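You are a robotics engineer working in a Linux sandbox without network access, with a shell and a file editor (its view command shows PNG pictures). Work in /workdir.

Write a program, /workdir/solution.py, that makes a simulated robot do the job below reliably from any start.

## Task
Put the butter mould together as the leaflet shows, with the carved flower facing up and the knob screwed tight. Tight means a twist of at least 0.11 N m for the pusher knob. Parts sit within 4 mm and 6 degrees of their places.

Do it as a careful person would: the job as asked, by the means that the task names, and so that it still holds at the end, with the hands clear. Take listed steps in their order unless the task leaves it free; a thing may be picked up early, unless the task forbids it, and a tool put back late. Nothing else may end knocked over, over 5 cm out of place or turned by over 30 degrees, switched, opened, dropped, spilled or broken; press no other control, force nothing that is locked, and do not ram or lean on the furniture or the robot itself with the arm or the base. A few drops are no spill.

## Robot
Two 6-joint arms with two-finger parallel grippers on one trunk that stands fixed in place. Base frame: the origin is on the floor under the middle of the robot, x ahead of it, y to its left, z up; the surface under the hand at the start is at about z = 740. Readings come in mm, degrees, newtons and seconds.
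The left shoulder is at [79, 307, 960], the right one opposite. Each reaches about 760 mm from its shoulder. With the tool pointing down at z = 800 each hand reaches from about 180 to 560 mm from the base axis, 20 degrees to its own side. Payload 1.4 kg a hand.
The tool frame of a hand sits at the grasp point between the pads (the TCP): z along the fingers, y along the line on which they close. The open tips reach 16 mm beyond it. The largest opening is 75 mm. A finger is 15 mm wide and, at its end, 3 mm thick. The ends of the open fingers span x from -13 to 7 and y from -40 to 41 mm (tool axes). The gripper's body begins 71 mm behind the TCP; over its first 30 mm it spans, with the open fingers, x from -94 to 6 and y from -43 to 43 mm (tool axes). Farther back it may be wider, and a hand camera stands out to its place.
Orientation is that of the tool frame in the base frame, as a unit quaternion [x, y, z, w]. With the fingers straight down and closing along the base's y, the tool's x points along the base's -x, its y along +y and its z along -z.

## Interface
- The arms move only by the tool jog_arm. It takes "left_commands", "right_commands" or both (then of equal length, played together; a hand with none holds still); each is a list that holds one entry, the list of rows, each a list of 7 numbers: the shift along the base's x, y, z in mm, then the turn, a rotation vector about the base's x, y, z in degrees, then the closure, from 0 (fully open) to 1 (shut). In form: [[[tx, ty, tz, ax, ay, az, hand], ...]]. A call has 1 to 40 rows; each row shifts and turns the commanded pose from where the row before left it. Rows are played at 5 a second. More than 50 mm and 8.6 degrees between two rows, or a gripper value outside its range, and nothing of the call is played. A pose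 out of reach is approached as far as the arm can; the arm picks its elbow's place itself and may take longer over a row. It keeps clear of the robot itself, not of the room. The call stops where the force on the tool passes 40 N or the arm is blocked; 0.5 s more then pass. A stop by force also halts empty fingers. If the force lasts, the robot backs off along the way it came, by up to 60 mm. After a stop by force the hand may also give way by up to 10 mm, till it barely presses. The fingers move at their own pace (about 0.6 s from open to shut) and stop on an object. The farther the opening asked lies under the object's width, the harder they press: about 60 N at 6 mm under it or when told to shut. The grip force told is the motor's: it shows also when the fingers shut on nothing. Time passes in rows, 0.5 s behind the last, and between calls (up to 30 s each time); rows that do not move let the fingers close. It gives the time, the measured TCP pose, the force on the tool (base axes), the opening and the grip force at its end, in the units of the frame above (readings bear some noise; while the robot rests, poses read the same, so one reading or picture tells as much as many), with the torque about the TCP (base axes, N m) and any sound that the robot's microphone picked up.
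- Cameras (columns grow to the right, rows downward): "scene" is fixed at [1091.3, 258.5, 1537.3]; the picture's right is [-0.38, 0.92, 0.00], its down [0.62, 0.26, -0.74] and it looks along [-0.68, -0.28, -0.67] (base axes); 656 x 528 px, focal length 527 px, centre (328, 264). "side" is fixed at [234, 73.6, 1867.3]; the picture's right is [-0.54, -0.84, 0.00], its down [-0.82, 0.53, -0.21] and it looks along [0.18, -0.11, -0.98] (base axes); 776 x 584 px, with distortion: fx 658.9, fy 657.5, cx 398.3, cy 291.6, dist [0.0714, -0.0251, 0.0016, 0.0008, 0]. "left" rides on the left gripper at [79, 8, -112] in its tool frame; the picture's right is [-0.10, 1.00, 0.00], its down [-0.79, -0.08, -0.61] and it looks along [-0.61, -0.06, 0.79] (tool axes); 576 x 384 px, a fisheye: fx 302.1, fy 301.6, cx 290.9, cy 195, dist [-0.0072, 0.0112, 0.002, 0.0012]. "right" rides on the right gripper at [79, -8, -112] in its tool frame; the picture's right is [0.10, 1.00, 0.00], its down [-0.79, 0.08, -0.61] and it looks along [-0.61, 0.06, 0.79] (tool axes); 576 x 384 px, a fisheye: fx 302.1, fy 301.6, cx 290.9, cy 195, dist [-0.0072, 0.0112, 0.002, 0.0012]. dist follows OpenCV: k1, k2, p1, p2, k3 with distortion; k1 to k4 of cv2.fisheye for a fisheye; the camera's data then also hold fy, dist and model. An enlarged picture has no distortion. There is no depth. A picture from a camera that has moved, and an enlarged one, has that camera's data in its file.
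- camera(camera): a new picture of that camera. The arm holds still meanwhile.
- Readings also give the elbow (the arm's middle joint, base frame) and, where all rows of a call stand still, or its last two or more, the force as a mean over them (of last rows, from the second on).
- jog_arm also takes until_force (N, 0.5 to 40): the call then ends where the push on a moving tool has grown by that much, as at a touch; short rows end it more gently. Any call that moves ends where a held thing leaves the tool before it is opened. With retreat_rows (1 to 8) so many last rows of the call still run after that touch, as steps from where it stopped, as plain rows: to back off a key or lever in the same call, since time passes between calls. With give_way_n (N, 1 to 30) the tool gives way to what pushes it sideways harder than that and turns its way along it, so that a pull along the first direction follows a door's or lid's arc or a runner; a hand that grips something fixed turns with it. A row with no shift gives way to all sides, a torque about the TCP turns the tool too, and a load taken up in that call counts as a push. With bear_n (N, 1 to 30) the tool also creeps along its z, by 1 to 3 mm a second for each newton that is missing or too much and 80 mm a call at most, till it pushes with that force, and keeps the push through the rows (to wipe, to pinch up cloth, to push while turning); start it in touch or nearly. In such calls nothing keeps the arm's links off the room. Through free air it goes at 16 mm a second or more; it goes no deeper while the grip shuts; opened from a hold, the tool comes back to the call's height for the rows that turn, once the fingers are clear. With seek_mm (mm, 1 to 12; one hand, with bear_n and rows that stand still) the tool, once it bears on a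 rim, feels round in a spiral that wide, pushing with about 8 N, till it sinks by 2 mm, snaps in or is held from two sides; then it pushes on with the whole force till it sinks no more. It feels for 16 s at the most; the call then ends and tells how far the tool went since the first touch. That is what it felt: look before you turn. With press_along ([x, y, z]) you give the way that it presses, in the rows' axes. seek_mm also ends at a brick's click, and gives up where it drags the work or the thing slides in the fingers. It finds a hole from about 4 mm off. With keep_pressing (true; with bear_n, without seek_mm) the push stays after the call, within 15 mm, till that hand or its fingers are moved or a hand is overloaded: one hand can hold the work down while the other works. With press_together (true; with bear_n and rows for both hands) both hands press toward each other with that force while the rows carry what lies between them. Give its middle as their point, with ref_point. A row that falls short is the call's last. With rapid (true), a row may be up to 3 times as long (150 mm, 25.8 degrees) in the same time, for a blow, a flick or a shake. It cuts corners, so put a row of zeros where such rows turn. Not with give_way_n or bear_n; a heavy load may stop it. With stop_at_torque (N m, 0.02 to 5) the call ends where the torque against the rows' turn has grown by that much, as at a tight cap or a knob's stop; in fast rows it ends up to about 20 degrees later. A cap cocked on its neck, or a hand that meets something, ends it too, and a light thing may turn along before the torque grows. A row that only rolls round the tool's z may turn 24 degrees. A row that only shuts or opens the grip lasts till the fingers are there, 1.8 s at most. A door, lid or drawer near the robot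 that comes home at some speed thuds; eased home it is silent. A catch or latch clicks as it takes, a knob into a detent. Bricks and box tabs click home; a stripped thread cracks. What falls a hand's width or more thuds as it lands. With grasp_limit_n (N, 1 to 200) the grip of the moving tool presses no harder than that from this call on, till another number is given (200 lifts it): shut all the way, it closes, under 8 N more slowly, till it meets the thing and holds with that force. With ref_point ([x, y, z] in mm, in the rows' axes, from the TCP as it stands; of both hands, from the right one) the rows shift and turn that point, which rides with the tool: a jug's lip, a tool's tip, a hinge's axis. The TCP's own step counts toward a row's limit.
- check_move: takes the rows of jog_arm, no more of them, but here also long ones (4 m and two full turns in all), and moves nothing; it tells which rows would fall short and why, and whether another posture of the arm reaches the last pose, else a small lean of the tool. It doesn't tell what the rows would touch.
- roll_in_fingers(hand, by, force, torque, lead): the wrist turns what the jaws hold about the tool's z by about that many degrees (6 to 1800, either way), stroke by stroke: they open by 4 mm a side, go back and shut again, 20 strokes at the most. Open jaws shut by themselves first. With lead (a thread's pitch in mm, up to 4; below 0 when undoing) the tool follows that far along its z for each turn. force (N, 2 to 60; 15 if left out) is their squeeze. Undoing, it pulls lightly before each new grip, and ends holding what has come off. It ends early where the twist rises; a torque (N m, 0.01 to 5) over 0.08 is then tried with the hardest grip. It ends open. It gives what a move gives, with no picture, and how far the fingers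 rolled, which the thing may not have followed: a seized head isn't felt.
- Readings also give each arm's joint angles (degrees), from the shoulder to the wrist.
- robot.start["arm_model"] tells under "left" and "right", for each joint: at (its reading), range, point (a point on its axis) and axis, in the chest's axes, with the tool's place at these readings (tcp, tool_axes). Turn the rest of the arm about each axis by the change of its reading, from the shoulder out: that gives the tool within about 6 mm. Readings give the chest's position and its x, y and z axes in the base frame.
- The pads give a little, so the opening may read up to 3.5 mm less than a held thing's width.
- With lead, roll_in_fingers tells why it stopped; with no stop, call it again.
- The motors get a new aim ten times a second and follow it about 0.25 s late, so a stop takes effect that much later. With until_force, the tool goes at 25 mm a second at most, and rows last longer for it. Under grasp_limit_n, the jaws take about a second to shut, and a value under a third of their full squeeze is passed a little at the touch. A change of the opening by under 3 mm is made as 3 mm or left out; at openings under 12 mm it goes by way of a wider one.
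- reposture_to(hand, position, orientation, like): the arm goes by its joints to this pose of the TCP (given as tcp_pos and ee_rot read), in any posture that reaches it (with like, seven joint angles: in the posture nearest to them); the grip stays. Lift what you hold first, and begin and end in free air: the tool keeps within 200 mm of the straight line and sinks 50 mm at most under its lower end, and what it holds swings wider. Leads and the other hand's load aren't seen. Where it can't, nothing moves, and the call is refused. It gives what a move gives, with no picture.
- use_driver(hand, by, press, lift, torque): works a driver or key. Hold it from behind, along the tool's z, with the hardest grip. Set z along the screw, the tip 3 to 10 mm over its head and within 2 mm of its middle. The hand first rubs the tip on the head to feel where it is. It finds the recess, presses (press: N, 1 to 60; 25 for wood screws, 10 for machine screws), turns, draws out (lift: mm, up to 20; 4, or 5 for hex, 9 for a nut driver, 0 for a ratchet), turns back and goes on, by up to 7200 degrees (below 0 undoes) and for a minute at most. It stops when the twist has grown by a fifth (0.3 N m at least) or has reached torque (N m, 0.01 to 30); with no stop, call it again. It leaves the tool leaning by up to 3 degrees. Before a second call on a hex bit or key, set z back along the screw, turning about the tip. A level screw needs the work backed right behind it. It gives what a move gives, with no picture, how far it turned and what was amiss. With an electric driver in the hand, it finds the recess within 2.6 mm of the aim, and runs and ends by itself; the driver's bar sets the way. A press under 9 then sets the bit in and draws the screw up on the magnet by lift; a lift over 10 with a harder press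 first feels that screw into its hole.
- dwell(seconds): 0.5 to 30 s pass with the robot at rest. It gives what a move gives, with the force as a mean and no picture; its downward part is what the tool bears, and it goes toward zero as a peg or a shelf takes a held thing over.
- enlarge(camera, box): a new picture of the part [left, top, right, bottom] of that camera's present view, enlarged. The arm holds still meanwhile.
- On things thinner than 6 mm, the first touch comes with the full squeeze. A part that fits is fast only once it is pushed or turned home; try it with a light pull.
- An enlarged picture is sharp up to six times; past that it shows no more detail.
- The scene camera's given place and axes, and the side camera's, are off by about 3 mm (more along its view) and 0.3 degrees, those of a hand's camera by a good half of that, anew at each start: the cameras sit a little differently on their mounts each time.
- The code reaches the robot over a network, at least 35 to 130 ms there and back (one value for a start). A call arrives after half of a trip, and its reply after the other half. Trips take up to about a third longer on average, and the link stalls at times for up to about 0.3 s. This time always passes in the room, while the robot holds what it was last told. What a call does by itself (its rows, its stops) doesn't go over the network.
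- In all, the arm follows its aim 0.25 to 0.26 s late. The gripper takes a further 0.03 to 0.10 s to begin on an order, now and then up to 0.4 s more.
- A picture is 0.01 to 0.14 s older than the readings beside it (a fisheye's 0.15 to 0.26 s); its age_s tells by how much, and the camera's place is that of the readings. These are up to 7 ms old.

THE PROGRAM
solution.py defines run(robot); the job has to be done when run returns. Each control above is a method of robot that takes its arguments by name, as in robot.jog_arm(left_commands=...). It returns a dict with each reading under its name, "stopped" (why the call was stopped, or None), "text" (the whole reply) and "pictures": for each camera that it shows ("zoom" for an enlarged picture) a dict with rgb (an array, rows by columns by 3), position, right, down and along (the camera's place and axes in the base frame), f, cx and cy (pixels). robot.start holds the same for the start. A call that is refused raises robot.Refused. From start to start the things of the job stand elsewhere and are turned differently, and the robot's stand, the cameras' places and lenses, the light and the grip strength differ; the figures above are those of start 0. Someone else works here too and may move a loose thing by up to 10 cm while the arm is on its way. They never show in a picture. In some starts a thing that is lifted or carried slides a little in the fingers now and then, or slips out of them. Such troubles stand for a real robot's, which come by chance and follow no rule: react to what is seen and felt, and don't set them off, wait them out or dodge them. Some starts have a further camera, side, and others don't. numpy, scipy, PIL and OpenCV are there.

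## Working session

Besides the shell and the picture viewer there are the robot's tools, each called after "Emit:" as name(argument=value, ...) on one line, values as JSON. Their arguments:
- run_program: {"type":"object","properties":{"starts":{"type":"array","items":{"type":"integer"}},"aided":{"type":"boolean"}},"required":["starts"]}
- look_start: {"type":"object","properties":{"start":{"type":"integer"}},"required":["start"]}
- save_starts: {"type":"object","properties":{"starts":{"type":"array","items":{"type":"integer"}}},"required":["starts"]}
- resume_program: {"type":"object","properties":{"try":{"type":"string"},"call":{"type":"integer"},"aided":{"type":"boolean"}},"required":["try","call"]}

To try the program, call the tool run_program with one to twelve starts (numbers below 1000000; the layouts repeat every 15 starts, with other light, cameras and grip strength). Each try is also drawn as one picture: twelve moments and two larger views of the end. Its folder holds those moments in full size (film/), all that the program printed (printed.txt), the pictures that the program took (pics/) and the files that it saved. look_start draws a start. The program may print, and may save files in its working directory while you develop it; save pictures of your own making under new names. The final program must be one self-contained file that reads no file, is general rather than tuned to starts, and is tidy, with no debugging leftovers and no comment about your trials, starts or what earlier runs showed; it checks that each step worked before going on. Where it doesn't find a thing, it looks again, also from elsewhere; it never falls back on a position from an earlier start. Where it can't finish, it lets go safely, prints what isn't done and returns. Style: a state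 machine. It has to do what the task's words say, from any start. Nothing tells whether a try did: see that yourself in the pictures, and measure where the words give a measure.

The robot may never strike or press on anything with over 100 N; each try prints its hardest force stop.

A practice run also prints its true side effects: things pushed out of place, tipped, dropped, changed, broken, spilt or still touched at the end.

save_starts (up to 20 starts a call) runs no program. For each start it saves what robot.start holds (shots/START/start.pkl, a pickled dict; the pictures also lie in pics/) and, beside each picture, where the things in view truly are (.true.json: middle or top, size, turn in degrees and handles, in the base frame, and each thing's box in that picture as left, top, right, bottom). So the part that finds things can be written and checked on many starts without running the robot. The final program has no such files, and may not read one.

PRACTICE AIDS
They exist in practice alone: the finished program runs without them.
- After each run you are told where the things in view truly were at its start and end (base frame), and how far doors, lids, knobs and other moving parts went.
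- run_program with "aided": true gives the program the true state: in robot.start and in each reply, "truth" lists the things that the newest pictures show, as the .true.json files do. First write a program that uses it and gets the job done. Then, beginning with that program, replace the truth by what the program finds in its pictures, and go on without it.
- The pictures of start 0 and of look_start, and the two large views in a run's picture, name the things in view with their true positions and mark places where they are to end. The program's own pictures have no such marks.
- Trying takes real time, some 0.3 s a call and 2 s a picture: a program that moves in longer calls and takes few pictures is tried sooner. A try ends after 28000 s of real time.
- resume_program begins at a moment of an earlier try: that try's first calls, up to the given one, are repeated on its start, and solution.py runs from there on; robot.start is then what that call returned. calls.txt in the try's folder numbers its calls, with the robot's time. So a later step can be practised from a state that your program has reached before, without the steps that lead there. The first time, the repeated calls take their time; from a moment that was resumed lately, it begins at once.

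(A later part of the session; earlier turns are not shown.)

```bash
cd /workdir && cat src/a_geom.py src/b_kin.py src/c_shapes.py src/d_parts.py
```

```text
from collections import Counter
from functools import cached_property
from itertools import islice

import cv2
import numpy as np
from scipy.optimize import linprog
from scipy.spatial import ConvexHull
from scipy.spatial.transform import Rotation


# ---------------------------------------------------------------- rigid motions (mm, degrees)

def vec(*values):
    return np.array(values, float)


def unit(v):
    return v / np.maximum(np.linalg.norm(v, axis=-1, keepdims=True), 1e-12)


def rot(degrees):
    """Rotation matrix of a rotation vector."""
    return cv2.Rodrigues(np.radians(np.asarray(degrees, float)))[0]


def turn_of(R):
    """Rotation vector of a rotation matrix."""
    return np.degrees(Rotation.from_matrix(R).as_rotvec())


def frame(p=(0, 0, 0), R=None):
    T = np.eye(4)
    T[:3, 3] = p
    if R is not None:
        T[:3, :3] = R
    return T


def flat(x, y, z, yaw=0.0):
    return frame((x, y, z), rot((0, 0, yaw)))


def spin(rx, ry, rz):
    return frame(R=rot((rx, ry, rz)))


def inv(T):
    return frame(-T[:3, :3].T @ T[:3, 3], T[:3, :3].T)


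def apply(T, points):
    return np.asarray(points, float) @ T[:3, :3].T + T[:3, 3]


def raised(T, dz):
    return frame((0, 0, dz)) @ T


def nudged(T, step):
    """T shifted by step[:3] and turned about its own origin by step[3:], in the parent's axes."""
    return frame(T[:3, 3] + step[:3], rot(step[3:]) @ T[:3, :3])


def offset(A, B):
    """The step that nudges B into A."""
    return np.r_[A[:3, 3] - B[:3, 3], turn_of(A[:3, :3] @ B[:3, :3].T)]


def straight(A, B, pace):
    """Poses on the straight way from A to B, about pace mm apart."""
    way = offset(B, A)
    count = int(np.ceil(max(np.linalg.norm(way[:3]), 5 * np.linalg.norm(way[3:]), 1e-9) / pace))
    return [nudged(A, way * (k + 1) / count) for k in range(count)]


def yaw_of(T):
    return np.degrees(np.arctan2(T[1, 0], T[0, 0]))


def tilt_of(T):
    return np.degrees(np.arccos(np.clip(T[2, 2], -1, 1)))


def wrap(angle, period=360.0):
    return (angle + period / 2) % period - period / 2


DOWN = spin(0, 180, 0)


# ---------------------------------------------------------------- arm kinematics

class Linkage:
    """Closed-form kinematics of one arm: a swivel, three pitch joints, a yaw and a roll."""

    def __init__(self, model, chest):
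        keep = [0, 1, 3, 4, 5, 6]
        self.at = np.array(model['at'], float)[keep]
        self.range = np.array(model['range'], float)[keep]
        self.points = apply(chest, np.array(model['point'], float)[keep])
        self.axes = unit(np.array(model['axis'], float)[keep] @ chest[:3, :3].T)
        u, _, vt = np.linalg.svd(np.array(model['tool_axes'], float).T)
        self.tool = chest @ frame(model['tcp'], u @ vt)
        P, A = self.points, self.axes
        t = np.linalg.lstsq(np.c_[A[4], -A[5]], P[5] - P[4], rcond=None)[0]
        wrist = P[4] + t[0] * A[4]
        outward = np.cross(A[1], (0, 0, 1))
        self.foot = np.r_[P[0, :2], P[1, 2]]
        self.stub = (P[1] - P[0]) @ outward
        links = [P[2] - P[1], P[3] - P[2], wrist - P[3]]
        self.lengths = [np.linalg.norm(v) for v in links]
        self.bend = np.degrees(np.arctan2(links[1] @ outward, links[1][2])) - self.at[1] - self.at[2]
        self.wrist = apply(inv(self.tool), wrist)
        self.sense = np.sign(A[0, 2])

    def forward(self, q):
        """Tool pose, and each joint's point and axis, at these joint angles."""
        T = np.eye(4)
        points, axes = [], []
        for p, a, change in zip(self.points, self.axes, q - self.at):
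            points.append(apply(T, p))
            axes.append(T[:3, :3] @ a)
            R = rot(a * change)
            T = T @ frame(p - R @ p, R)
        return T @ self.tool, np.array(points), np.array(axes)

    def inverse(self, T):
        """Joint angles for a tool pose, and the degrees left to the nearest limit (below 0: unreachable)."""
        w = apply(T, self.wrist) - self.foot
        swivel = np.arctan2(w[1], w[0])
        outward, across = vec(np.cos(swivel), np.sin(swivel), 0), vec(-np.sin(swivel), np.cos(swivel), 0)
        z = T[:3, 2]
        pitch = np.arctan2(z @ outward, z[2]) % (2 * np.pi)
        yaw = np.arccos(np.clip(self.sense * z @ across, -1, 1))
        back = unit(np.cross(across, z))
        roll = np.arctan2(-(T[:3, 1] @ back), T[:3, 0] @ back)
        a, b, c = self.lengths
        r, h = w @ outward - self.stub - c * np.sin(pitch), w[2] - c * np.cos(pitch)
        span = np.hypot(r, h)
        elbow = np.arccos(np.clip((span ** 2 - a * a - b * b) / (2 * a * b), -1, 1))
        shoulder = np.arctan2(r, h) - np.arctan2(b * np.sin(elbow), a + b * np.cos(elbow))
        q = np.degrees([self.sense * swivel, shoulder, elbow, pitch - shoulder - elbow, yaw, self.sense * roll])
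        q[2] -= self.bend
        q[3] += self.bend
        room = min((q - self.range[:, 0]).min(), (self.range[:, 1] - q).min(), 0.5 * (a + b - span))
        return q, room


# ---------------------------------------------------------------- shapes

UP = vec(0, 0, 1)


class Solid:
    """A convex body."""

    def __init__(self, corners):
        self.corners = np.asarray(corners, float)
        planes = ConvexHull(self.corners).equations
        self.planes = planes[np.unique(planes.round(3), axis=0, return_index=True)[1]]
        self.middle = (self.corners.min(0) + self.corners.max(0)) / 2
        self.radius = np.linalg.norm(self.corners - self.middle, axis=1).max()

    def blocks(self, eye, points):
        """Which of the points this body hides from an eye outside it."""
        rays = points - eye
        share = np.clip(rays @ (self.middle - eye) / (rays * rays).sum(1), 0, 1)
        near = np.flatnonzero(np.linalg.norm(eye + rays * share[:, None] - self.middle, axis=1) < self.radius)
        hidden = np.zeros(len(points), bool)
        if len(near):
            start = self.planes[:, :3] @ eye + self.planes[:, 3]
            rate = rays[near] @ self.planes[:, :3].T
            t = -start / np.where(np.abs(rate) < 1e-9, 1e-9, rate)
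            enter = np.where(rate < 0, t, 0).max(1)
            leave = np.where(rate < 0, 1, t).min(1)
            hidden[near] = (enter > 0) & (enter < np.minimum(leave, 1))
        return hidden

    def distance(self, points):
        """A lower bound of each point's distance, below 0 inside."""
        return (points @ self.planes[:, :3].T + self.planes[:, 3]).max(1)


class Rod:
    """A row of balls along a line: a rough stand-in for an arm's link."""

    def __init__(self, a, b, girth):
        length = np.linalg.norm(b - a)
        self.centres, self.girth = np.linspace(a, b, 2 + int(length / girth)), girth
        self.middle, self.radius = (a + b) / 2, length / 2 + girth

    def blocks(self, eye, points):
        rays = points - eye
        share = np.clip(rays @ (self.centres - eye).T / (rays * rays).sum(1)[:, None], 0, 1)
        gaps = eye + rays[:, None] * share[..., None] - self.centres
        return (np.linalg.norm(gaps, axis=2) < self.girth).any(1)

    def distance(self, points):
        return np.linalg.norm(points[:, None] - self.centres, axis=2).min(1) - self.girth


def block(xs, ys, zs):
    return Solid([(x, y, z) for x in xs for y in ys for z in zs])


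def compass(count):
    angles = np.arange(count) * 2 * np.pi / count
    return np.c_[np.cos(angles), np.sin(angles), np.zeros(count)]


class Shape:
    """What a thing looks like (edges, outlines of turned parts, face colours) and the room it takes."""

    PITCH = 3.0

    def __init__(self):
        self.edges = np.zeros((0, 14))      # point, tangent, the two faces' normals, rounding, weight
        self.turned = np.zeros((0, 7))      # axis x, axis y, radius, z, outward and upward normal, weight
        self.skin = np.zeros((0, 6))        # point, normal
        self.solids = []

    def _edge(self, points, tangents, first, second, rounding, weight):
        columns = [np.broadcast_to(c, (len(points), 3)) for c in (points, tangents, first, second)]
        self.edges = np.vstack([self.edges, np.c_[tuple(columns + [np.tile((rounding, weight), (len(points), 1))])]])

    def line(self, a, b, first, second, rounding=0.0, weight=1.0):
        length = np.linalg.norm(b - a)
        margin = min(1.0 + rounding, length / 2) / length
        shares = np.linspace(margin, 1 - margin, max(2, round(length / self.PITCH)))
        self._edge(a + shares[:, None] * (b - a), unit(b - a), first, second, rounding, weight)

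    def ring(self, centre, radii, normal=UP, yaw=0.0, count=16, weight=1.0):
        """An ellipse on a level face: a hole's mouth or a carving."""
        c, R = compass(count), rot((0, 0, yaw))
        tangents = unit(np.c_[-c[:, 1] * radii[0], c[:, 0] * radii[1], c[:, 2]]) @ R.T
        self._edge(centre + (c * (*radii, 0)) @ R.T, tangents, normal, normal, 0.0, weight)

    def prism(self, outline, height, rounding=0.0):
        """Edges of an upright prism with an anticlockwise outline."""
        corners = np.c_[np.array(outline, float), np.zeros(len(outline))]
        normals = np.cross(unit(np.roll(corners, -1, 0) - corners), UP)
        for k, (a, n) in enumerate(zip(corners, normals)):
            b, before = corners[(k + 1) % len(corners)], normals[k - 1]
            self.line(a + height * UP, b + height * UP, UP, n, rounding)
            self.line(a, b, -UP, n, rounding, 0.5)
            if np.cross(before, n)[2] > 0:
                self.line(a, a + height * UP, before, n, rounding)

    def slab(self, length, width, height, rounding=0.0):
        x, y = length / 2, width / 2
        self.prism([(-x, -y), (x, -y), (x, y), (-x, y)], height, rounding)
        self.filled((-x, x), (-y, y), (0, height))

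    def bevelled_slab(self, length, width, height, bevel):
        half, corners = vec(length, width, 0) / 2, []
        for out in compass(4).round():
            along = np.cross(UP, out) * (half - bevel)
            faces = [-UP, unit(out - UP), out, unit(out + UP), UP]
            for k, (inset, z) in enumerate([(bevel, 0), (0, bevel), (0, height - bevel), (bevel, height)]):
                middle = out * (half - inset) + z * UP
                corners += [middle - along, middle + along]
                self.line(*corners[-2:], *faces[k:k + 2], 0.01, 1.0 if k > 1 else 0.5)
        self.filled((-half[0], half[0]), (-half[1], half[1]), (0, height))
        self.solids[-1] = Solid(corners)

    def filled(self, xs, ys, zs):
        self.solids.append(block(xs, ys, zs))
        spans = np.array([xs, ys, zs], float)
        ticks = [np.linspace(lo + 2, hi - 2, max(2, round((hi - lo) / 9))) for lo, hi in spans]
        for axis in range(3):
            for end in (0, 1):
                grid = [spans[axis, end:end + 1] if k == axis else ticks[k] for k in range(3)]
                points = np.stack(np.meshgrid(*grid), -1).reshape(-1, 3)
                normals = np.tile(np.eye(3)[axis] * (2 * end - 1), (len(points), 1))
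                self.skin = np.vstack([self.skin, np.c_[points, normals]])

    def lathe(self, x, y, profile, rims=(), bends=(), weight=1.0, wooden=True):
        """A convex turned body. profile: (radius, z) going up; rims and bends: its sharp and its soft corners."""
        profile = np.array(profile, float)
        steps = np.diff(profile, axis=0)
        normals = unit(np.c_[steps[:, 1], -steps[:, 0]])
        for start, step, normal in zip(profile, steps, normals):
            count = max(1, round(np.linalg.norm(step) / self.PITCH))
            for share in (np.arange(count) + 0.5) / count:
                self.turned = np.vstack([self.turned, (x, y, *(start + share * step), *normal, weight)])
        normals = np.vstack([(0, -1), normals, (0, 1)])
        for k in (*rims, *bends):
            radius, z = profile[k]
            c = compass(max(14, round(2.5 * radius)))
            faces = [c * normals[j, 0] + UP * normals[j, 1] for j in (k, k + 1)]
            self._edge((x, y, z) + radius * c, np.cross(UP, c), *faces, 0.01 * (k in bends), weight * (1.0 if k else 0.5))
        c = compass(12)
        self.solids.append(Solid(np.vstack([(x, y, z) + radius * c for radius, z in profile])))
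        if wooden:
            for (radius, z), (out, up) in zip((profile[1:] + profile[:-1]) / 2, normals[1:-1]):
                self.skin = np.vstack([self.skin, np.c_[(x, y, z) + radius * c, c * out + UP * up]])
            self.skin = np.vstack([self.skin, np.c_[(x, y, profile[-1, 1]) + 0.7 * profile[-1, 0] * c, 0 * c + UP]])

    def contour(self, eye):
        """The edge points that face the eye: places, tangents, weights and places just off the surface."""
        e = self.edges
        place, tangent, first, second = e[:, 0:3], e[:, 3:6], e[:, 6:9], e[:, 9:12]
        sight = unit(eye - place)
        a, b = (first * sight).sum(1), (second * sight).sum(1)
        between = unit(first + second)
        grazing = unit(np.cross(tangent, sight))
        grazing *= np.sign((grazing * between).sum(1))[:, None]
        crease = np.minimum(a, b) > 0
        facing = np.where(crease[:, None], between, grazing)
        place = place + e[:, 12:13] * (facing - first - second)
        weight = e[:, 13] * np.where(crease & (e[:, 12] > 0), 0.3, 1.0)
        weight = weight * (np.linalg.norm(np.cross(tangent, sight), axis=1) > 0.15)
        seen = (np.maximum(a, b) > 0.02) & (weight > 0)
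        found = [(place[seen], tangent[seen], weight[seen], (e[:, 0:3] + 0.3 * between)[seen])]
        t = self.turned
        if len(t):
            away = eye[:2] - t[:, :2]
            cosine = (t[:, 4] * t[:, 2] - t[:, 5] * (eye[2] - t[:, 3])) / (t[:, 4] * np.hypot(*away.T) + 1e-9)
            ok = np.abs(cosine) < 0.97
            t, bearing, swing = t[ok], np.arctan2(away[ok, 1], away[ok, 0]), np.arccos(cosine[ok])
            for angle in (bearing - swing, bearing + swing):
                out = np.c_[np.cos(angle), np.sin(angle), 0 * angle]
                place = t[:, [0, 1, 3]] + t[:, 2:3] * out
                normal = out * t[:, 4:5] + UP * t[:, 5:6]
                found.append((place, unit(np.cross(normal, eye - place)), t[:, 6], place + 0.3 * normal))
        return [np.concatenate(column) for column in zip(*found)]


# ---------------------------------------------------------------- the mould's parts and the gripper

TABLE = 740.0
MAT = vec(295, 295, 9)
DECK, RIM, POST_TOP = 20.0, 80.0, 101.0     # heights of the base board, the mould's walls and its posts
LIGHT, DARK, GREEN = range(3)


class Kind:
    """One sort of part. Its frame has the origin in the middle of its underside and x along its length."""

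    def __init__(self, name, size, colour=LIGHT, period=180.0):
        self.name, self.size, self.colour = name, vec(*size), colour
        self.period = period                # it looks the same after this turn about z
        self.shape = Shape()
        self.seats = []                     # where parts of this kind belong, in the base board's frame
        self.entry = 0.0                    # how far over its seat it first meets what guides it
        self.slack = 1.0                    # how far off it may be there

    @cached_property
    def corners(self):
        return np.vstack([solid.corners for solid in self.shape.solids])

    @cached_property
    def points(self):
        return hull_points(self.shape.solids, 6.0)

    def twins(self, pose):
        """The poses in which the part looks the same."""
        return [pose @ spin(0, 0, yaw) for yaw in np.arange(0, 360, self.period or 360)]


def base_kind():
    kind = Kind('base board', (200, 120, POST_TOP))
    kind.shape.bevelled_slab(200, 120.2, DECK, 2.0)
    for x in (-1, 1):
        kind.shape.lathe(35 * x, 0, [(4, DECK), (4, 23.5), (2.6, 26)], rims=(0, 2))
        for y in (-1, 1):
            kind.shape.lathe(80 * x, 36 * y, [(4, DECK), (4, 98.8), (2.6, 101.3)], rims=(0, 2))
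    return kind


def plate_kind():
    kind = Kind('flower plate', (107, 53, 18))
    kind.shape.slab(*kind.size)
    kind.shape.ring(18 * UP, (3.75, 3.75), count=8)
    for k, way in enumerate(compass(8)):
        kind.shape.ring(18 * UP + 13.5 * way, (7.1, 3.2), yaw=45 * k, count=10)
    for x in (-1, 1):
        for y in (-1, 1):
            kind.shape.ring(vec(37 * x, 9 * y, 18), (11, 4), yaw=28 * x * y, count=14)
    kind.seats, kind.entry, kind.slack = [flat(0, 0, DECK)], 6.0, 1.4
    return kind


def side_kind():
    kind = Kind('side board', (188, 16, 60), period=360.0)
    near, far = 54.8, 68.3
    grooved = [(94, 8), (far, 8), (far, 3), (near, 3), (near, 8)]
    kind.shape.prism([(-94, -8), (94, -8)] + grooved + [(-x, y) for x, y in grooved[::-1]], 60, 0.3)
    kind.shape.filled((-94, 94), (-8, 3), (0, 60))
    for xs in ((-94, -far), (-near, near), (far, 94)):
        kind.shape.filled(xs, (3, 8), (0, 60))
    for x in (-80, 80):
        kind.shape.ring(vec(x, 0, 60), (4.55, 4.55))
    kind.seats, kind.entry = [flat(0, -36, DECK), flat(0, 36, DECK, 180)], POST_TOP - DECK
    return kind


def end_kind():
    kind = Kind('end board', (65, 12, 60), colour=DARK)
    kind.shape.slab(*kind.size, 1.0)
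    kind.seats, kind.entry, kind.slack = [flat(x, 0, DECK, 90) for x in (-61.5, 61.5)], RIM - DECK, 0.7
    return kind


def tie_kind():
    kind = Kind('tie bar', (104, 18, 14), colour=DARK)
    kind.shape.slab(*kind.size, 0.5)
    for x in (-36, 36):
        kind.shape.ring(vec(x, 0, 14), (4.6, 4.6))
    kind.seats, kind.entry = [flat(x, 0, RIM, 90) for x in (-80, 80)], POST_TOP - RIM
    return kind


def pusher_kind():
    kind = Kind('pusher', (107, 53, 72))
    kind.shape.slab(107, 53, 14, 1.1)
    kind.shape.lathe(0, 0, [(11, 14), (11, 61)], rims=(0, 1))
    kind.shape.lathe(0, 0, [(4, 61), (4, 70.8), (3, 71.8)], rims=(0, 2), wooden=False)
    kind.seats, kind.entry = [flat(0, 0, 38)], RIM - 38
    return kind


def knob_kind():
    kind = Kind('knob', (42, 42, 36), colour=DARK, period=0.0)
    kind.shape.lathe(0, 0, [(12, 0), (12, 13)], rims=(0,))
    kind.shape.lathe(0, 0, [(12, 13), (19.5, 16), (21, 20), (21, 29), (18, 34), (6, 36)], bends=(1, 2, 3, 4))
    kind.seats, kind.entry, kind.slack = [flat(0, 0, 99)], 11.0, 0.7
    return kind


def mat_kind():
    kind = Kind('mat', MAT, colour=GREEN, period=90.0)
    kind.shape.slab(*MAT)
    return kind


BASE, PLATE, SIDE, END, TIE, PUSHER, KNOB, MATS = (
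    make() for make in (base_kind, plate_kind, side_kind, end_kind, tie_kind, pusher_kind, knob_kind, mat_kind))
LEAFLET = [PLATE, SIDE, SIDE, END, END, TIE, TIE, PUSHER, KNOB]

WIDEST = 75.0
FINGER = [(16, -8, 3), (0, -20, 6), (-13, -30, 8.5), (-20, -36, 11.5), (-40, -58, 20), (-55, -96, 25), (-66, -96, 25)]
FINGER_FRONT = 7.0                          # FINGER: z, x of the back edge, thickness (tool frame)


def finger_shape(side):
    """The finger on the tool's +y or -y side, with its inner face at y = 0."""
    shape = Shape()
    levels = np.array([[(x, y, z) for x in (FINGER_FRONT, back) for y in (0, side * thick)]
                       for z, back, thick in FINGER], float)
    shape.solids = [Solid(np.vstack(pair)) for pair in zip(levels, levels[1:])]
    return shape


def palm_shape():
    shape = Shape()
    shape.solids = [block((-98, 8), (-43, 43), (-88, -64)), block((-98, -15), (-30, 30), (-140, -88)),
                    block((-120, 32), (-60, 60), (-200, -140)), block((-15, 70), (-14, 14), (-130, -118)),
                    block((68, 102), (-25, 25), (-139, -105))]
    return shape


def hull_points(solids, pitch):
    """Points all over the surfaces of convex bodies, about pitch apart."""
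    points = []
    for solid in solids:
        for a, b, c in solid.corners[ConvexHull(solid.corners).simplices]:
            n = int(np.ceil(2 * max(np.linalg.norm(v) for v in (b - a, c - b, a - c)) / pitch))
            i, j = np.nonzero(np.add.outer(np.arange(n + 1), np.arange(n + 1)) <= n)
            points.append(a + np.outer(i, b - a) / n + np.outer(j, c - a) / n)
    points = np.vstack([solid.corners for solid in solids] + points)
    first = np.unique(np.floor(points / pitch), axis=0, return_index=True)[1]
    return np.vstack([solid.corners for solid in solids] + [points[first]])


FINGERS = {side: finger_shape(side) for side in (-1, 1)}
PALM = palm_shape()
FINGER_POINTS = {side: hull_points(shape.solids, 5.0) for side, shape in FINGERS.items()}
PALM_POINTS = hull_points(PALM.solids, 14.0)


def hand_points(opening):
    """Points all over the gripper, in the tool frame."""
    return np.vstack([points + (0, side * opening / 2, 0) for side, points in FINGER_POINTS.items()] + [PALM_POINTS])
```

```bash
cd /workdir && cat src/e_fit.py src/e_search.py src/h_find.py
```

```text
# ---------------------------------------------------------------- estimating poses from pictures

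class Numbers:
    """Plain unknown numbers."""

    def __init__(self, count):
        self.value = np.zeros(count)

    @staticmethod
    def moved(value, step):
        return value + step


class Node:
    """An unknown pose in its parent's frame (the base frame if there is none), with or without a shape."""

    moved = staticmethod(nudged)

    def __init__(self, value, parent=None, shape=None):
        self.value, self.parent, self.shape = value, parent, shape

    @property
    def pose(self):
        return self.parent.pose @ self.value if self.parent else self.value

    def lineage(self):
        return [self] + (self.parent.lineage() if self.parent else [])

    def leverage(self, points, directions):
        """How far points of this node move along the directions for each of its six steps."""
        axes = self.parent.pose[:3, :3] if self.parent else np.eye(3)
        return np.c_[directions @ axes, np.radians(np.cross(points - self.pose[:3, 3], directions)) @ axes]


class Belief:
    """All unknowns with their joint covariance: an extended Kalman filter. Doubts are standard deviations."""

    def __init__(self):
        self.unknowns, self.cov = [], np.zeros((0, 0))

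    def add(self, unknown, doubt):
        unknown.slot = slice(len(self.cov), len(self.cov) + len(doubt))
        self.unknowns.append(unknown)
        self.cov = np.pad(self.cov, (0, len(doubt)))
        self.loosen(unknown, doubt)
        return unknown

    def loosen(self, unknown, doubt):
        self.cov[unknown.slot, unknown.slot] += np.diag(np.square(doubt))

    def derive(self, unknown, doubt, terms=()):
        """From now on this unknown's error is a sum of (other unknown, matrix) terms, plus fresh doubt."""
        F = np.zeros((len(doubt), len(self.cov)))
        for other, matrix in terms:
            F[:, other.slot] += matrix
        rows = F @ self.cov
        self.cov[unknown.slot], self.cov[:, unknown.slot] = rows, rows.T
        self.cov[unknown.slot, unknown.slot] = rows @ F.T
        self.loosen(unknown, doubt)

    def doubt(self, unknown):
        return np.sqrt(np.diag(self.cov)[unknown.slot])

    def save(self):
        return [unknown.value for unknown in self.unknowns], self.cov.copy()

    def restore(self, saved):
        for unknown, value in zip(self.unknowns, saved[0]):
            unknown.value = value
        self.cov = saved[1].copy()

    def shift(self, saved, steps):
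        """Set all unknowns to their saved values, moved by the steps."""
        for unknown, value in zip(self.unknowns, saved[0]):
            if steps[unknown.slot].any():
                unknown.value = unknown.moved(value, steps[unknown.slot])


def sample(image, uv):
    """Bilinear samples of an image at an array of pixel places."""
    grid = uv.astype(np.float32).reshape(len(uv), -1, 2)
    values = cv2.remap(image, grid, None, cv2.INTER_LINEAR, borderMode=cv2.BORDER_REPLICATE)
    return values.reshape(uv.shape[:-1] + image.shape[2:])


def hidden(eye, points, nodes):
    """Which of the points the nodes hide from the eye."""
    mask = np.zeros(len(points), bool)
    for node in nodes if len(points) else ():
        back = inv(node.pose)
        own_eye, own_points = apply(back, eye), apply(back, points)
        for solid in node.shape.solids:
            mask |= solid.blocks(own_eye, own_points)
    return mask


class View:
    """A picture without distortion, the node of the camera that took it, and what may hide things in it."""

    BINS = 12

    def __init__(self, picture, camera):
        self.rgb = np.ascontiguousarray(picture['rgb'][..., :3]).astype(np.float32)
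        self.f, self.centre = picture['f'], vec(picture['cx'], picture['cy']) - 0.5
        self.size = vec(self.rgb.shape[1], self.rgb.shape[0])
        self.camera, self.covers = camera, []
        self._tensors, self._layers = {}, {}

    def project(self, points):
        x = apply(inv(self.camera.pose), points)
        depth = np.maximum(x[..., 2:], 1.0)
        return x[..., :2] / depth * self.f + self.centre, depth[..., 0]

    def inside(self, uv, margin=3):
        return ((uv > margin) & (uv < self.size - 1 - margin)).all(-1)

    def hidden(self, points, owner):
        return hidden(self.camera.pose[:3, 3], points, {owner, *self.covers})

    @cached_property
    def colours(self):
        """For each pixel, how well it suits light wood, dark wood and a mat (0 to 1), by its redness."""
        logs = np.log(cv2.GaussianBlur(self.rgb, (0, 0), 1.0) + 4)
        redness = logs[..., 0] - logs[..., 1]
        redness -= np.clip(np.percentile(redness[::4, ::4], 65), 0.15, 0.42)
        return np.dstack([np.interp(redness, *ramp) for ramp in (
            ((-0.24, -0.15, 0.12, 0.22), (0, 1, 1, 0)), ((-0.15, 0, 0.12), (0, 0.4, 1)), ((-0.22, -0.12), (1, 0)))])

    def tensor(self, blur):
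        """Colour structure tensor (xx, xy, yy), and the local brightness."""
        if blur not in self._tensors:
            smooth = cv2.GaussianBlur(self.rgb, (0, 0), blur)
            gx, gy = (cv2.Sobel(smooth, cv2.CV_32F, *order, scale=1 / 8) for order in ((1, 0), (0, 1)))
            light = cv2.GaussianBlur(smooth.mean(2), (0, 0), 2 * blur)
            self._tensors[blur] = cv2.merge([(gx * gx).sum(2), (gx * gy).sum(2), (gy * gy).sum(2), light])
        return self._tensors[blur]

    def strength(self, uv, normals, blur):
        """Edge strength across the normals at these places (points x places x 2); about 1 at a faint edge."""
        xx, xy, yy, light = np.moveaxis(sample(self.tensor(blur), uv), -1, 0)
        nx, ny = normals[:, :1], normals[:, 1:]
        across = np.maximum(xx * nx * nx + 2 * xy * nx * ny + yy * ny * ny, 0)
        along = np.maximum(xx + yy - across, 0)
        return np.maximum(np.sqrt(across) - np.sqrt(along), 0) * np.hypot(blur, 1.2) / (1.2 + 0.035 * light)

    def layers(self, cell):
        """For each direction of edge, a coarse map (a cell is so many pixels) of where there is one."""
        if cell not in self._layers:
            xx, xy, yy, light = cv2.split(self.tensor(1.0))
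            size = np.sqrt(np.sqrt((xx - yy) ** 2 + 4 * xy ** 2)) * np.hypot(1.0, 1.2) / (1.2 + 0.035 * light)
            merit, heading = size ** 2 / (size ** 2 + 1.5), np.arctan2(2 * xy, xx - yy)
            maps = []
            for k in range(self.BINS):
                layer = merit * np.maximum(np.cos(heading - np.float32(2 * np.pi * k / self.BINS)), 0) ** 4
                layer = cv2.dilate(layer.astype(np.float32), np.ones((cell + 1, cell + 1), np.uint8))
                maps.append(cv2.GaussianBlur(layer[::cell, ::cell], (0, 0), 0.6))
            self._layers[cell] = np.array(maps)
        return self._layers[cell]


class Trace:
    """The visible edge points of one node in one view."""

    def __init__(self, view, node):
        self.view, self.node = view, node
        T = node.pose
        places, tangents, weights, probes = node.shape.contour(apply(inv(T), view.camera.pose[:3, 3]))
        uv, depth = view.project(apply(T, places))
        ok = view.inside(uv) & (depth > 20)
        ok[ok] = ~view.hidden(apply(T, probes[ok]), node)
        self.places, self.weights, self.uv = places[ok], weights[ok], uv[ok]
        self.share = self.weights.sum() / weights.sum()
        along = unit(view.project(apply(T, (places + 0.2 * tangents)[ok]))[0] - self.uv)
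        self.normals = np.c_[along[:, 1], -along[:, 0]]
        self.scale = view.f / depth[ok]     # pixels per mm

    def __len__(self):
        return len(self.places)

    def scan(self, reach, blur):
        """List the edges in the picture within reach pixels of each point."""
        step = max(0.5, blur / 2)
        offsets = np.arange(-np.ceil(reach / step) - 1, np.ceil(reach / step) + 2) * step
        line = self.uv[:, None] + offsets[:, None] * self.normals[:, None]
        aside = np.c_[-self.normals[:, 1], self.normals[:, 0]] * np.clip(0.4 * self.scale, 0.5, 2.0)[:, None]
        s = sum(self.view.strength(line + k * aside[:, None], self.normals, blur) for k in (-1, 0, 1)) / 3
        left, mid, right = s[:, :-2], s[:, 1:-1], s[:, 2:]
        peak = (mid > left) & (mid >= right)
        bend = np.where(peak, left + right - 2 * mid, -1.0)
        self.found = offsets[1:-1] + step * np.where(peak, 0.5 * (left - right) / np.minimum(bend, -1e-9), 0)
        self.merit = np.where(peak, mid ** 2 / (mid ** 2 + 1.0), 0) * (mid > 0.4)

    def moved(self):
        """How many pixels each point has moved across its edge since the trace was made."""
        return ((self.view.project(apply(self.node.pose, self.places))[0] - self.uv) * self.normals).sum(1)

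    def match(self, spread):
        """Each point's distance to its likeliest edge in pixels, and the weight that this deserves."""
        gaps = self.found - self.moved()[:, None]
        odds = self.merit * np.exp(-0.5 * (gaps / spread) ** 2)
        rows, best = np.arange(len(gaps)), odds.argmax(1)
        noise = 4.0 * (0.25 ** 2 + (0.12 * self.scale) ** 2 + (0.3 * spread) ** 2)
        return gaps[rows, best], odds[rows, best] / (odds.sum(1) + 0.25) * self.weights / noise

    def slopes(self, count):
        """Pixels across the edge for a step of each of the belief's count numbers."""
        points = apply(self.node.pose, self.places)
        camera = self.view.camera.pose
        x = apply(inv(camera), points)
        pull = np.c_[self.normals, -(self.normals * x[:, :2]).sum(1) / x[:, 2]] * (self.view.f / x[:, 2:])
        pull = pull @ camera[:3, :3].T
        own, seer = set(self.node.lineage()), set(self.view.camera.lineage())
        J = np.zeros((len(self), count))
        for node in own ^ seer:
            J[:, node.slot] = node.leverage(points, pull) * (1 if node in own else -1)
        return J

    def hits(self):
        """For each point, how well it lies on an edge of the picture (0 to 1)."""
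        slack = np.maximum(1.0, 0.3 * self.scale)[:, None]
        self.scan(3 * slack.max(), 1.0)
        return (self.merit * np.exp(-0.5 * (self.found / slack) ** 2)).max(1)


def traces_of(view, nodes):
    return [trace for trace in (Trace(view, node) for node in nodes) if len(trace) >= 4]


def support(traces):
    """The share of the edge points that lie on edges of the picture."""
    weight = sum(trace.weights.sum() for trace in traces)
    return sum(trace.hits() @ trace.weights for trace in traces) / weight if weight else 0.0


def warp_slopes(trace, middle):
    """Pixels across the edge for a shift (two), a twist and a zoom about the middle."""
    arms, normals = trace.uv - middle, trace.normals
    return np.c_[normals, arms[:, 0] * normals[:, 1] - arms[:, 1] * normals[:, 0], (arms * normals).sum(1)]


def seek(belief, traces):
    """Slide, twist and zoom the traces over their picture as far as the belief allows.

    Returns the best few matches, each as a list of every trace's pixels to go across its edges.
    """
    view = traces[0].view
    uv, normals, weights = (np.concatenate([getattr(t, name) for t in traces]) for name in ('uv', 'normals', 'weights'))
    middle = uv.mean(0)
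    radius = np.linalg.norm(uv - middle, axis=1).max()
    warps = [warp_slopes(trace, middle) for trace in traces]
    B = np.vstack(warps) / (1, 1, radius, radius)
    gain = np.linalg.solve(B.T @ B + np.eye(4), B.T) @ np.vstack([t.slopes(len(belief.cov)) for t in traces])
    spans = 3 * np.sqrt(np.einsum('ij,jk,ik->i', gain, belief.cov, gain))
    reach = min(spans[:2].max(), 260)
    if spans.max() < 2.5 * np.median(traces[0].scale):
        return []
    cell = max(2, int(np.ceil(reach / 22)))
    cells = int(np.ceil(reach / cell))
    pad = 2 * cells + 4
    layers = np.pad(view.layers(cell), ((0, 0), (pad, pad), (pad, pad)))
    windows = np.lib.stride_tricks.sliding_window_view(layers, (2 * cells + 1,) * 2, axis=(1, 2))
    every = max(1, len(uv) // 200)
    arms, weights = (uv - middle)[::every], weights[::every]
    headings = np.arctan2(normals[::every, 1], normals[::every, 0])
    twists, zooms = (np.linspace(-1, 1, 2 * n + 1) * (n > 0) * min(span / radius, most)
                     for span, most in zip(spans[2:], (0.4, 0.15)) for n in [min(4, round(span / (2.5 * cell)))])
    matches = []
    for twist in twists:
        kinds = np.round((headings + twist) * view.BINS / np.pi).astype(int) % view.BINS
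        for zoom in zooms:
            places = middle + arms @ np.array([[1 + zoom, twist], [-twist, 1 + zoom]])
            corner = np.clip(np.round(places / cell).astype(int) + pad - cells, 0, np.array(windows.shape[2:0:-1]) - 1)
            scores = np.tensordot(weights, windows[kinds, corner[:, 1], corner[:, 0]], 1)
            for _ in range(3):
                row, column = np.unravel_index(scores.argmax(), scores.shape)
                matches.append((scores[row, column], vec((column - cells) * cell, (row - cells) * cell, twist, zoom)))
                scores[max(row - 2, 0):row + 3, max(column - 2, 0):column + 3] = 0
    matches.sort(key=lambda match: -match[0])
    best = []
    for score, warp in matches:
        if score > 0.8 * matches[0][0] and all(np.linalg.norm((warp - other)[:2]) > 2.5 * cell for other in best):
            best.append(warp)
    return [[slopes @ warp for slopes in warps] for warp in best[:3]]


def fit(belief, view, nodes, hint=None, reaches=(2.5, 1.2, 0.6)):
    """Update the belief so that the nodes' edges lie on the picture's. hint: a match of seek to start from.

    reaches: how many mm to search in each round. Returns the surprise: the update's size in doubts.
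    """
    prior = belief.save()
    P, steps = prior[1], np.zeros(len(belief.cov))
    pull, used, H = np.zeros(0), np.zeros(0, int), np.zeros((0, 0))

    def advance(traces, matches):
        J = np.vstack([trace.slopes(len(P)) for trace in traces])
        gaps, weights = (np.concatenate(column) for column in zip(*matches))
        used = np.flatnonzero(J.any(0))
        J = J[:, used]
        H = J.T @ (J * weights[:, None])
        pull = np.linalg.solve(np.eye(len(used)) + H @ P[np.ix_(used, used)], J.T @ (gaps * weights) + H @ steps[used])
        steps[:] = P[:, used] @ pull
        belief.shift(prior, steps)
        return pull, used, H

    if hint:
        traces = traces_of(view, nodes)
        for _ in range(2):
            advance(traces, [(goal - t.moved(), t.weights / (4 * t.scale) ** 2) for t, goal in zip(traces, hint)])
    for reach in reaches:
        traces = traces_of(view, nodes)
        if not traces:
            break
        spreads = [max(0.9, reach * np.median(trace.scale)) for trace in traces]
        for trace, spread in zip(traces, spreads):
            trace.scan(2.5 * spread, 1.0 if spread < 5 else 2.0)
        for narrowing in (1.0, 0.85, 0.7):
            pull, used, H = advance(traces, [t.match(spread * narrowing) for t, spread in zip(traces, spreads)])
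    cov = P - P[:, used] @ np.linalg.solve(np.eye(len(used)) + H @ P[np.ix_(used, used)], H) @ P[used]
    belief.cov = (cov + cov.T) / 2
    return float(np.sqrt(max(pull @ steps[used], 0)))


# ---------------------------------------------------------------- searching the table

class Figure:
    """What a thing, with all that is fitted on it, shows from any side. members: (kind, pose) pairs."""

    def __init__(self, members):
        self.members, self._aspects = members, {}
        self.corners = np.vstack([apply(pose, kind.corners) for kind, pose in members])

    def _shown(self, eye, points):
        return ~np.any([solid.blocks(apply(inv(pose), eye), apply(inv(pose), points))
                        for kind, pose in self.members for solid in kind.shape.solids], axis=0)

    def aspect(self, eye):
        """A few edge points (place, tangent, weight) and surface points (place, colour) seen from about this side."""
        key = tuple(np.round(unit(eye) * 6).astype(int))
        if key not in self._aspects:
            eye, edges, skin = unit(eye) * 900, [], []
            for kind, pose in self.members:
                places, tangents, weights, probes = kind.shape.contour(apply(inv(pose), eye))
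                rows = np.c_[apply(pose, places), tangents @ pose[:3, :3].T, weights]
                edges.append(rows[self._shown(eye, apply(pose, probes))])
                points = apply(pose, kind.shape.skin[:, :3] + 0.5 * kind.shape.skin[:, 3:])
                skin.append(np.c_[points, np.full(len(points), kind.colour)][self._shown(eye, points)])
            edges, skin = np.vstack(edges), np.vstack(skin)
            self._aspects[key] = edges[::1 + len(edges) // 110], skin[::1 + len(skin) // 30]
        return self._aspects[key]


class Sweep:
    """A view's edges and colours laid out over a stretch of the table, at many heights, to search for shapes in."""

    CELL, RISE, TILE, RIM = 3.0, 4.0, 40, 76            # mm, mm, cells, cells
    FLOOR = TABLE + MAT[2] / 2

    def __init__(self, view, low, high, height=104.0):
        self.view, self.camera_pose, self.low = view, view.camera.pose, np.asarray(low, float)
        self.counts = np.ceil((high - self.low) / self.CELL).astype(int)
        self.tiles = np.ceil(self.counts / self.TILE).astype(int)
        ticks = [lo + self.CELL * np.arange(-self.RIM, n * self.TILE + self.RIM) for lo, n in zip(self.low, self.tiles)]
        grid = np.stack(np.meshgrid(*ticks, [self.FLOOR], indexing='ij'), -1)[:, :, 0]
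        depth = view.project(np.r_[(self.low + high) / 2, TABLE])[1]
        cell = int(np.clip(round(2.2 * view.f / depth), 1, 8))
        edges = view.layers(cell)
        edges = np.clip(edges - 0.6 * edges.mean(0), 0, 1)
        colours = view.colours[::cell, ::cell]
        maps = np.dstack([*edges, colours])
        maps = (255 * np.pad(maps, ((0, 0), (0, 0), (0, 1)))).astype(np.uint8)
        levels = []
        for rise in np.arange(0, height + self.RISE, self.RISE):
            uv = (view.project(grid + rise * UP)[0] / cell).astype(np.float32)
            fours = [cv2.remap(np.ascontiguousarray(maps[..., k:k + 4]), uv, None, cv2.INTER_LINEAR,
                               borderValue=(50,) * 4) for k in range(0, maps.shape[2], 4)]
            levels.append(np.dstack(fours).transpose(2, 0, 1).copy())
        self.windows = np.lib.stride_tricks.sliding_window_view(np.array(levels), (self.TILE,) * 2, axis=(2, 3))

    def covers(self, place):
        return (np.abs(place - self.low - self.counts * self.CELL / 2) < self.counts * self.CELL / 2).all()

    def _mean(self, places, layers, weights, tile):
        cells = np.round(places[:, :2] / self.CELL).astype(int) + self.RIM + self.TILE * tile
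        levels = np.clip(np.round(places[:, 2] / self.RISE).astype(int), 0, len(self.windows) - 1)
        return np.tensordot((weights / weights.sum() / 255).astype(np.float32), self.windows[levels, layers, cells[:, 0], cells[:, 1]], 1)

    def candidates(self, figure, rest, period, count):
        """The likeliest places of a figure that lies as rest says, turned about the upright: (score, pose)."""
        view, eye = self.view, self.camera_pose[:3, 3]
        radius = np.linalg.norm(apply(rest, figure.corners)[:, :2], axis=1).max()
        yaws = np.linspace(0, period, max(1, round(np.radians(period) * radius / 8)), endpoint=False)
        best = np.zeros((2, *(self.tiles * self.TILE)))
        for tile in map(np.array, np.ndindex(*self.tiles)):
            centre = np.r_[self.low + (tile + 0.5) * self.TILE * self.CELL, self.FLOOR]
            if not view.inside(view.project(centre)[0], -view.size.min() / 3):
                continue
            patch = best[(slice(None), *(slice(k * self.TILE, (k + 1) * self.TILE) for k in tile))]
            for yaw in yaws:
                T = spin(0, 0, yaw) @ rest
                edges, skin = figure.aspect(apply(inv(T), eye - centre))
                ends = apply(T, [edges[:, :3], edges[:, :3] + edges[:, 3:6]])
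                along = np.diff(view.project(ends + centre)[0], axis=0)[0]
                layers = np.round(np.arctan2(-along[:, 0], along[:, 1]) * view.BINS / np.pi).astype(int) % view.BINS
                colour = self._mean(apply(T, skin[:, :3]), view.BINS + skin[:, 3].astype(int), np.ones(len(skin)), tile)
                score = self._mean(ends[0], layers, edges[:, 6], tile) * (0.5 + 0.5 * colour)
                patch[1][score > patch[0]] = yaw
                np.maximum(patch[0], score, out=patch[0])
        scores, found = best[0, :self.counts[0], :self.counts[1]], []
        for _ in range(count):
            i, j = np.unravel_index(scores.argmax(), scores.shape)
            found.append((scores[i, j], flat(*(self.low + self.CELL * vec(i, j)), self.FLOOR, best[1, i, j]) @ rest))
            scores[max(i - 5, 0):i + 6, max(j - 5, 0):j + 6] = 0
        return found


class Finder:
    """Searches pictures for the things that are missing."""

    LEAD = 0.22                             # least score in a sweep that is worth a try
    SURE = 0.56                             # least merit of a find

    def __init__(self, world):
        self.world = world
        self.figures = {kind: Figure([(kind, np.eye(4))]) for kind in {thing.kind for thing in world.stock}}

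    def figure(self, thing):
        fitted = self.world.family(thing)[1:]
        if not fitted:
            return self.figures[thing.kind]
        return Figure([(thing.kind, np.eye(4))] + [(part.kind, part.value) for part in fitted])

    def candidates(self, thing, sweep):
        """A sweep's best places for the thing: (score, how it lies, its place as the camera has it)."""
        kind = thing.kind
        rest = spin(0, 0, yaw_of(thing.value) - 90) if thing is self.world.base else np.eye(4)
        for score, pose in sweep.candidates(self.figure(thing), rest, kind.period, 14):
            if score > self.LEAD:
                for flip in (0, 180) if kind is SIDE else (0,):
                    yield score, pose @ spin(0, 0, flip), apply(inv(sweep.camera_pose), pose[:3, 3])

    def lay(self, thing, pose, sighted, view):
        """Lay a thing where the camera's ray to it meets its bed."""
        eye = view.camera.pose[:3, 3]
        ray = apply(view.camera.pose, sighted) - eye
        height = pose[2, 3]
        for _ in range(2):
            placed = frame(eye + ray * (height - eye[2]) / ray[2], pose[:3, :3])
            height = self.world.bedded(thing.kind, placed)[0][2, 3]
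        self.world.lay(thing, placed, view.camera)

    def plausible(self, thing):
        """Whether it lies near the mats, and inside nothing else."""
        world = self.world
        if len(world.of_kind(MATS)) == 2:
            row, reach = world.mat_row()
            x, y, _ = apply(inv(row), thing.pose[:3, 3])
            if x > MAT[0] / 2 + 60 or abs(y) > reach + 60:
                return False
        others = [other for other in world.things if other not in world.family(thing) and other.kind is not MATS]
        return gap(apply(thing.pose, thing.shape.skin[:, :3] - 4 * thing.shape.skin[:, 3:]), others, 1.0) >= 0

    @staticmethod
    def tint(view, thing):
        """How well the colours in the picture suit the thing."""
        points = apply(thing.pose, thing.shape.skin[:, :3] + 0.5 * thing.shape.skin[:, 3:])
        uv = view.project(points)[0]
        shown = view.inside(uv)
        shown[shown] = ~view.hidden(points[shown], thing)
        return sample(view.colours, uv[shown])[:, thing.kind.colour].mean() if shown.any() else 0.0

    def merit(self, thing, views):
        """Fit a thing to the views. Returns how well they bear it out."""
        world, scores = self.world, []
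        for view in views:
            score = world.lock(view, thing) if self.plausible(thing) else None
            if score is not None:
                shown = max(trace.share for trace in traces_of(view, world.family(thing)))
                scores.append(score * (0.6 + 0.4 * self.tint(view, thing)) * min(1.0, 0.5 + shown))
            if max(scores, default=0) < 0.4:
                return 0.0
        return (max(scores) + np.mean(scores)) / 2 if self.plausible(thing) else 0.0

    def attempt(self, thing, lead, views, least):
        """The merit of a thing at a lead; it counts as found there if that is enough."""
        before = self.world.belief.save()
        self.lay(thing, *lead, views[0])
        merit = self.merit(thing, views)
        if merit < least:
            self.world.belief.restore(before)
            thing.found = False
        return merit

    def find_mats(self, sweeps):
        world = self.world
        for mat in [thing for thing in world.missing if thing.kind is MATS]:
            leads = [(score, pose, sighted, sweep.view) for sweep in sweeps
                     for score, pose, sighted in self.candidates(mat, sweep) if score > 0.38 and
                     all(np.linalg.norm(offset(pose, other.pose)[:2]) > MAT[0] for other in world.of_kind(MATS))]
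            if leads:
                self.lay(mat, *max(leads, key=lambda lead: lead[0])[1:])

    def search(self, sweeps):
        """Find what can be found in these sweeps: the mats first, as the rest may lie on them."""
        world, tried = self.world, []
        self.find_mats(sweeps)
        queues = [(kind, sweep, self.candidates(thing, sweep)) for sweep in sweeps
                  for kind, thing in {thing.kind: thing for thing in world.missing if thing.kind is not MATS}.items()]
        for _ in range(4):
            for kind, sweep, queue in queues:
                for _, *lead in islice(queue, 4) if world.lacking(kind) else ():
                    views = [sweep.view] + [other.view for other in sweeps if other.view.camera is not sweep.view.camera
                                            and other.covers(lead[0][:2, 3])][:1]
                    tried.append((self.attempt(world.lacking(kind), lead, views, np.inf), kind, lead, views))
            while tried:
                merit, kind, lead, views = tried.pop(np.argmax([entry[0] for entry in tried]))
                if world.lacking(kind) and merit > self.SURE - 0.1:
                    self.attempt(world.lacking(kind), lead, views, self.SURE)
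```

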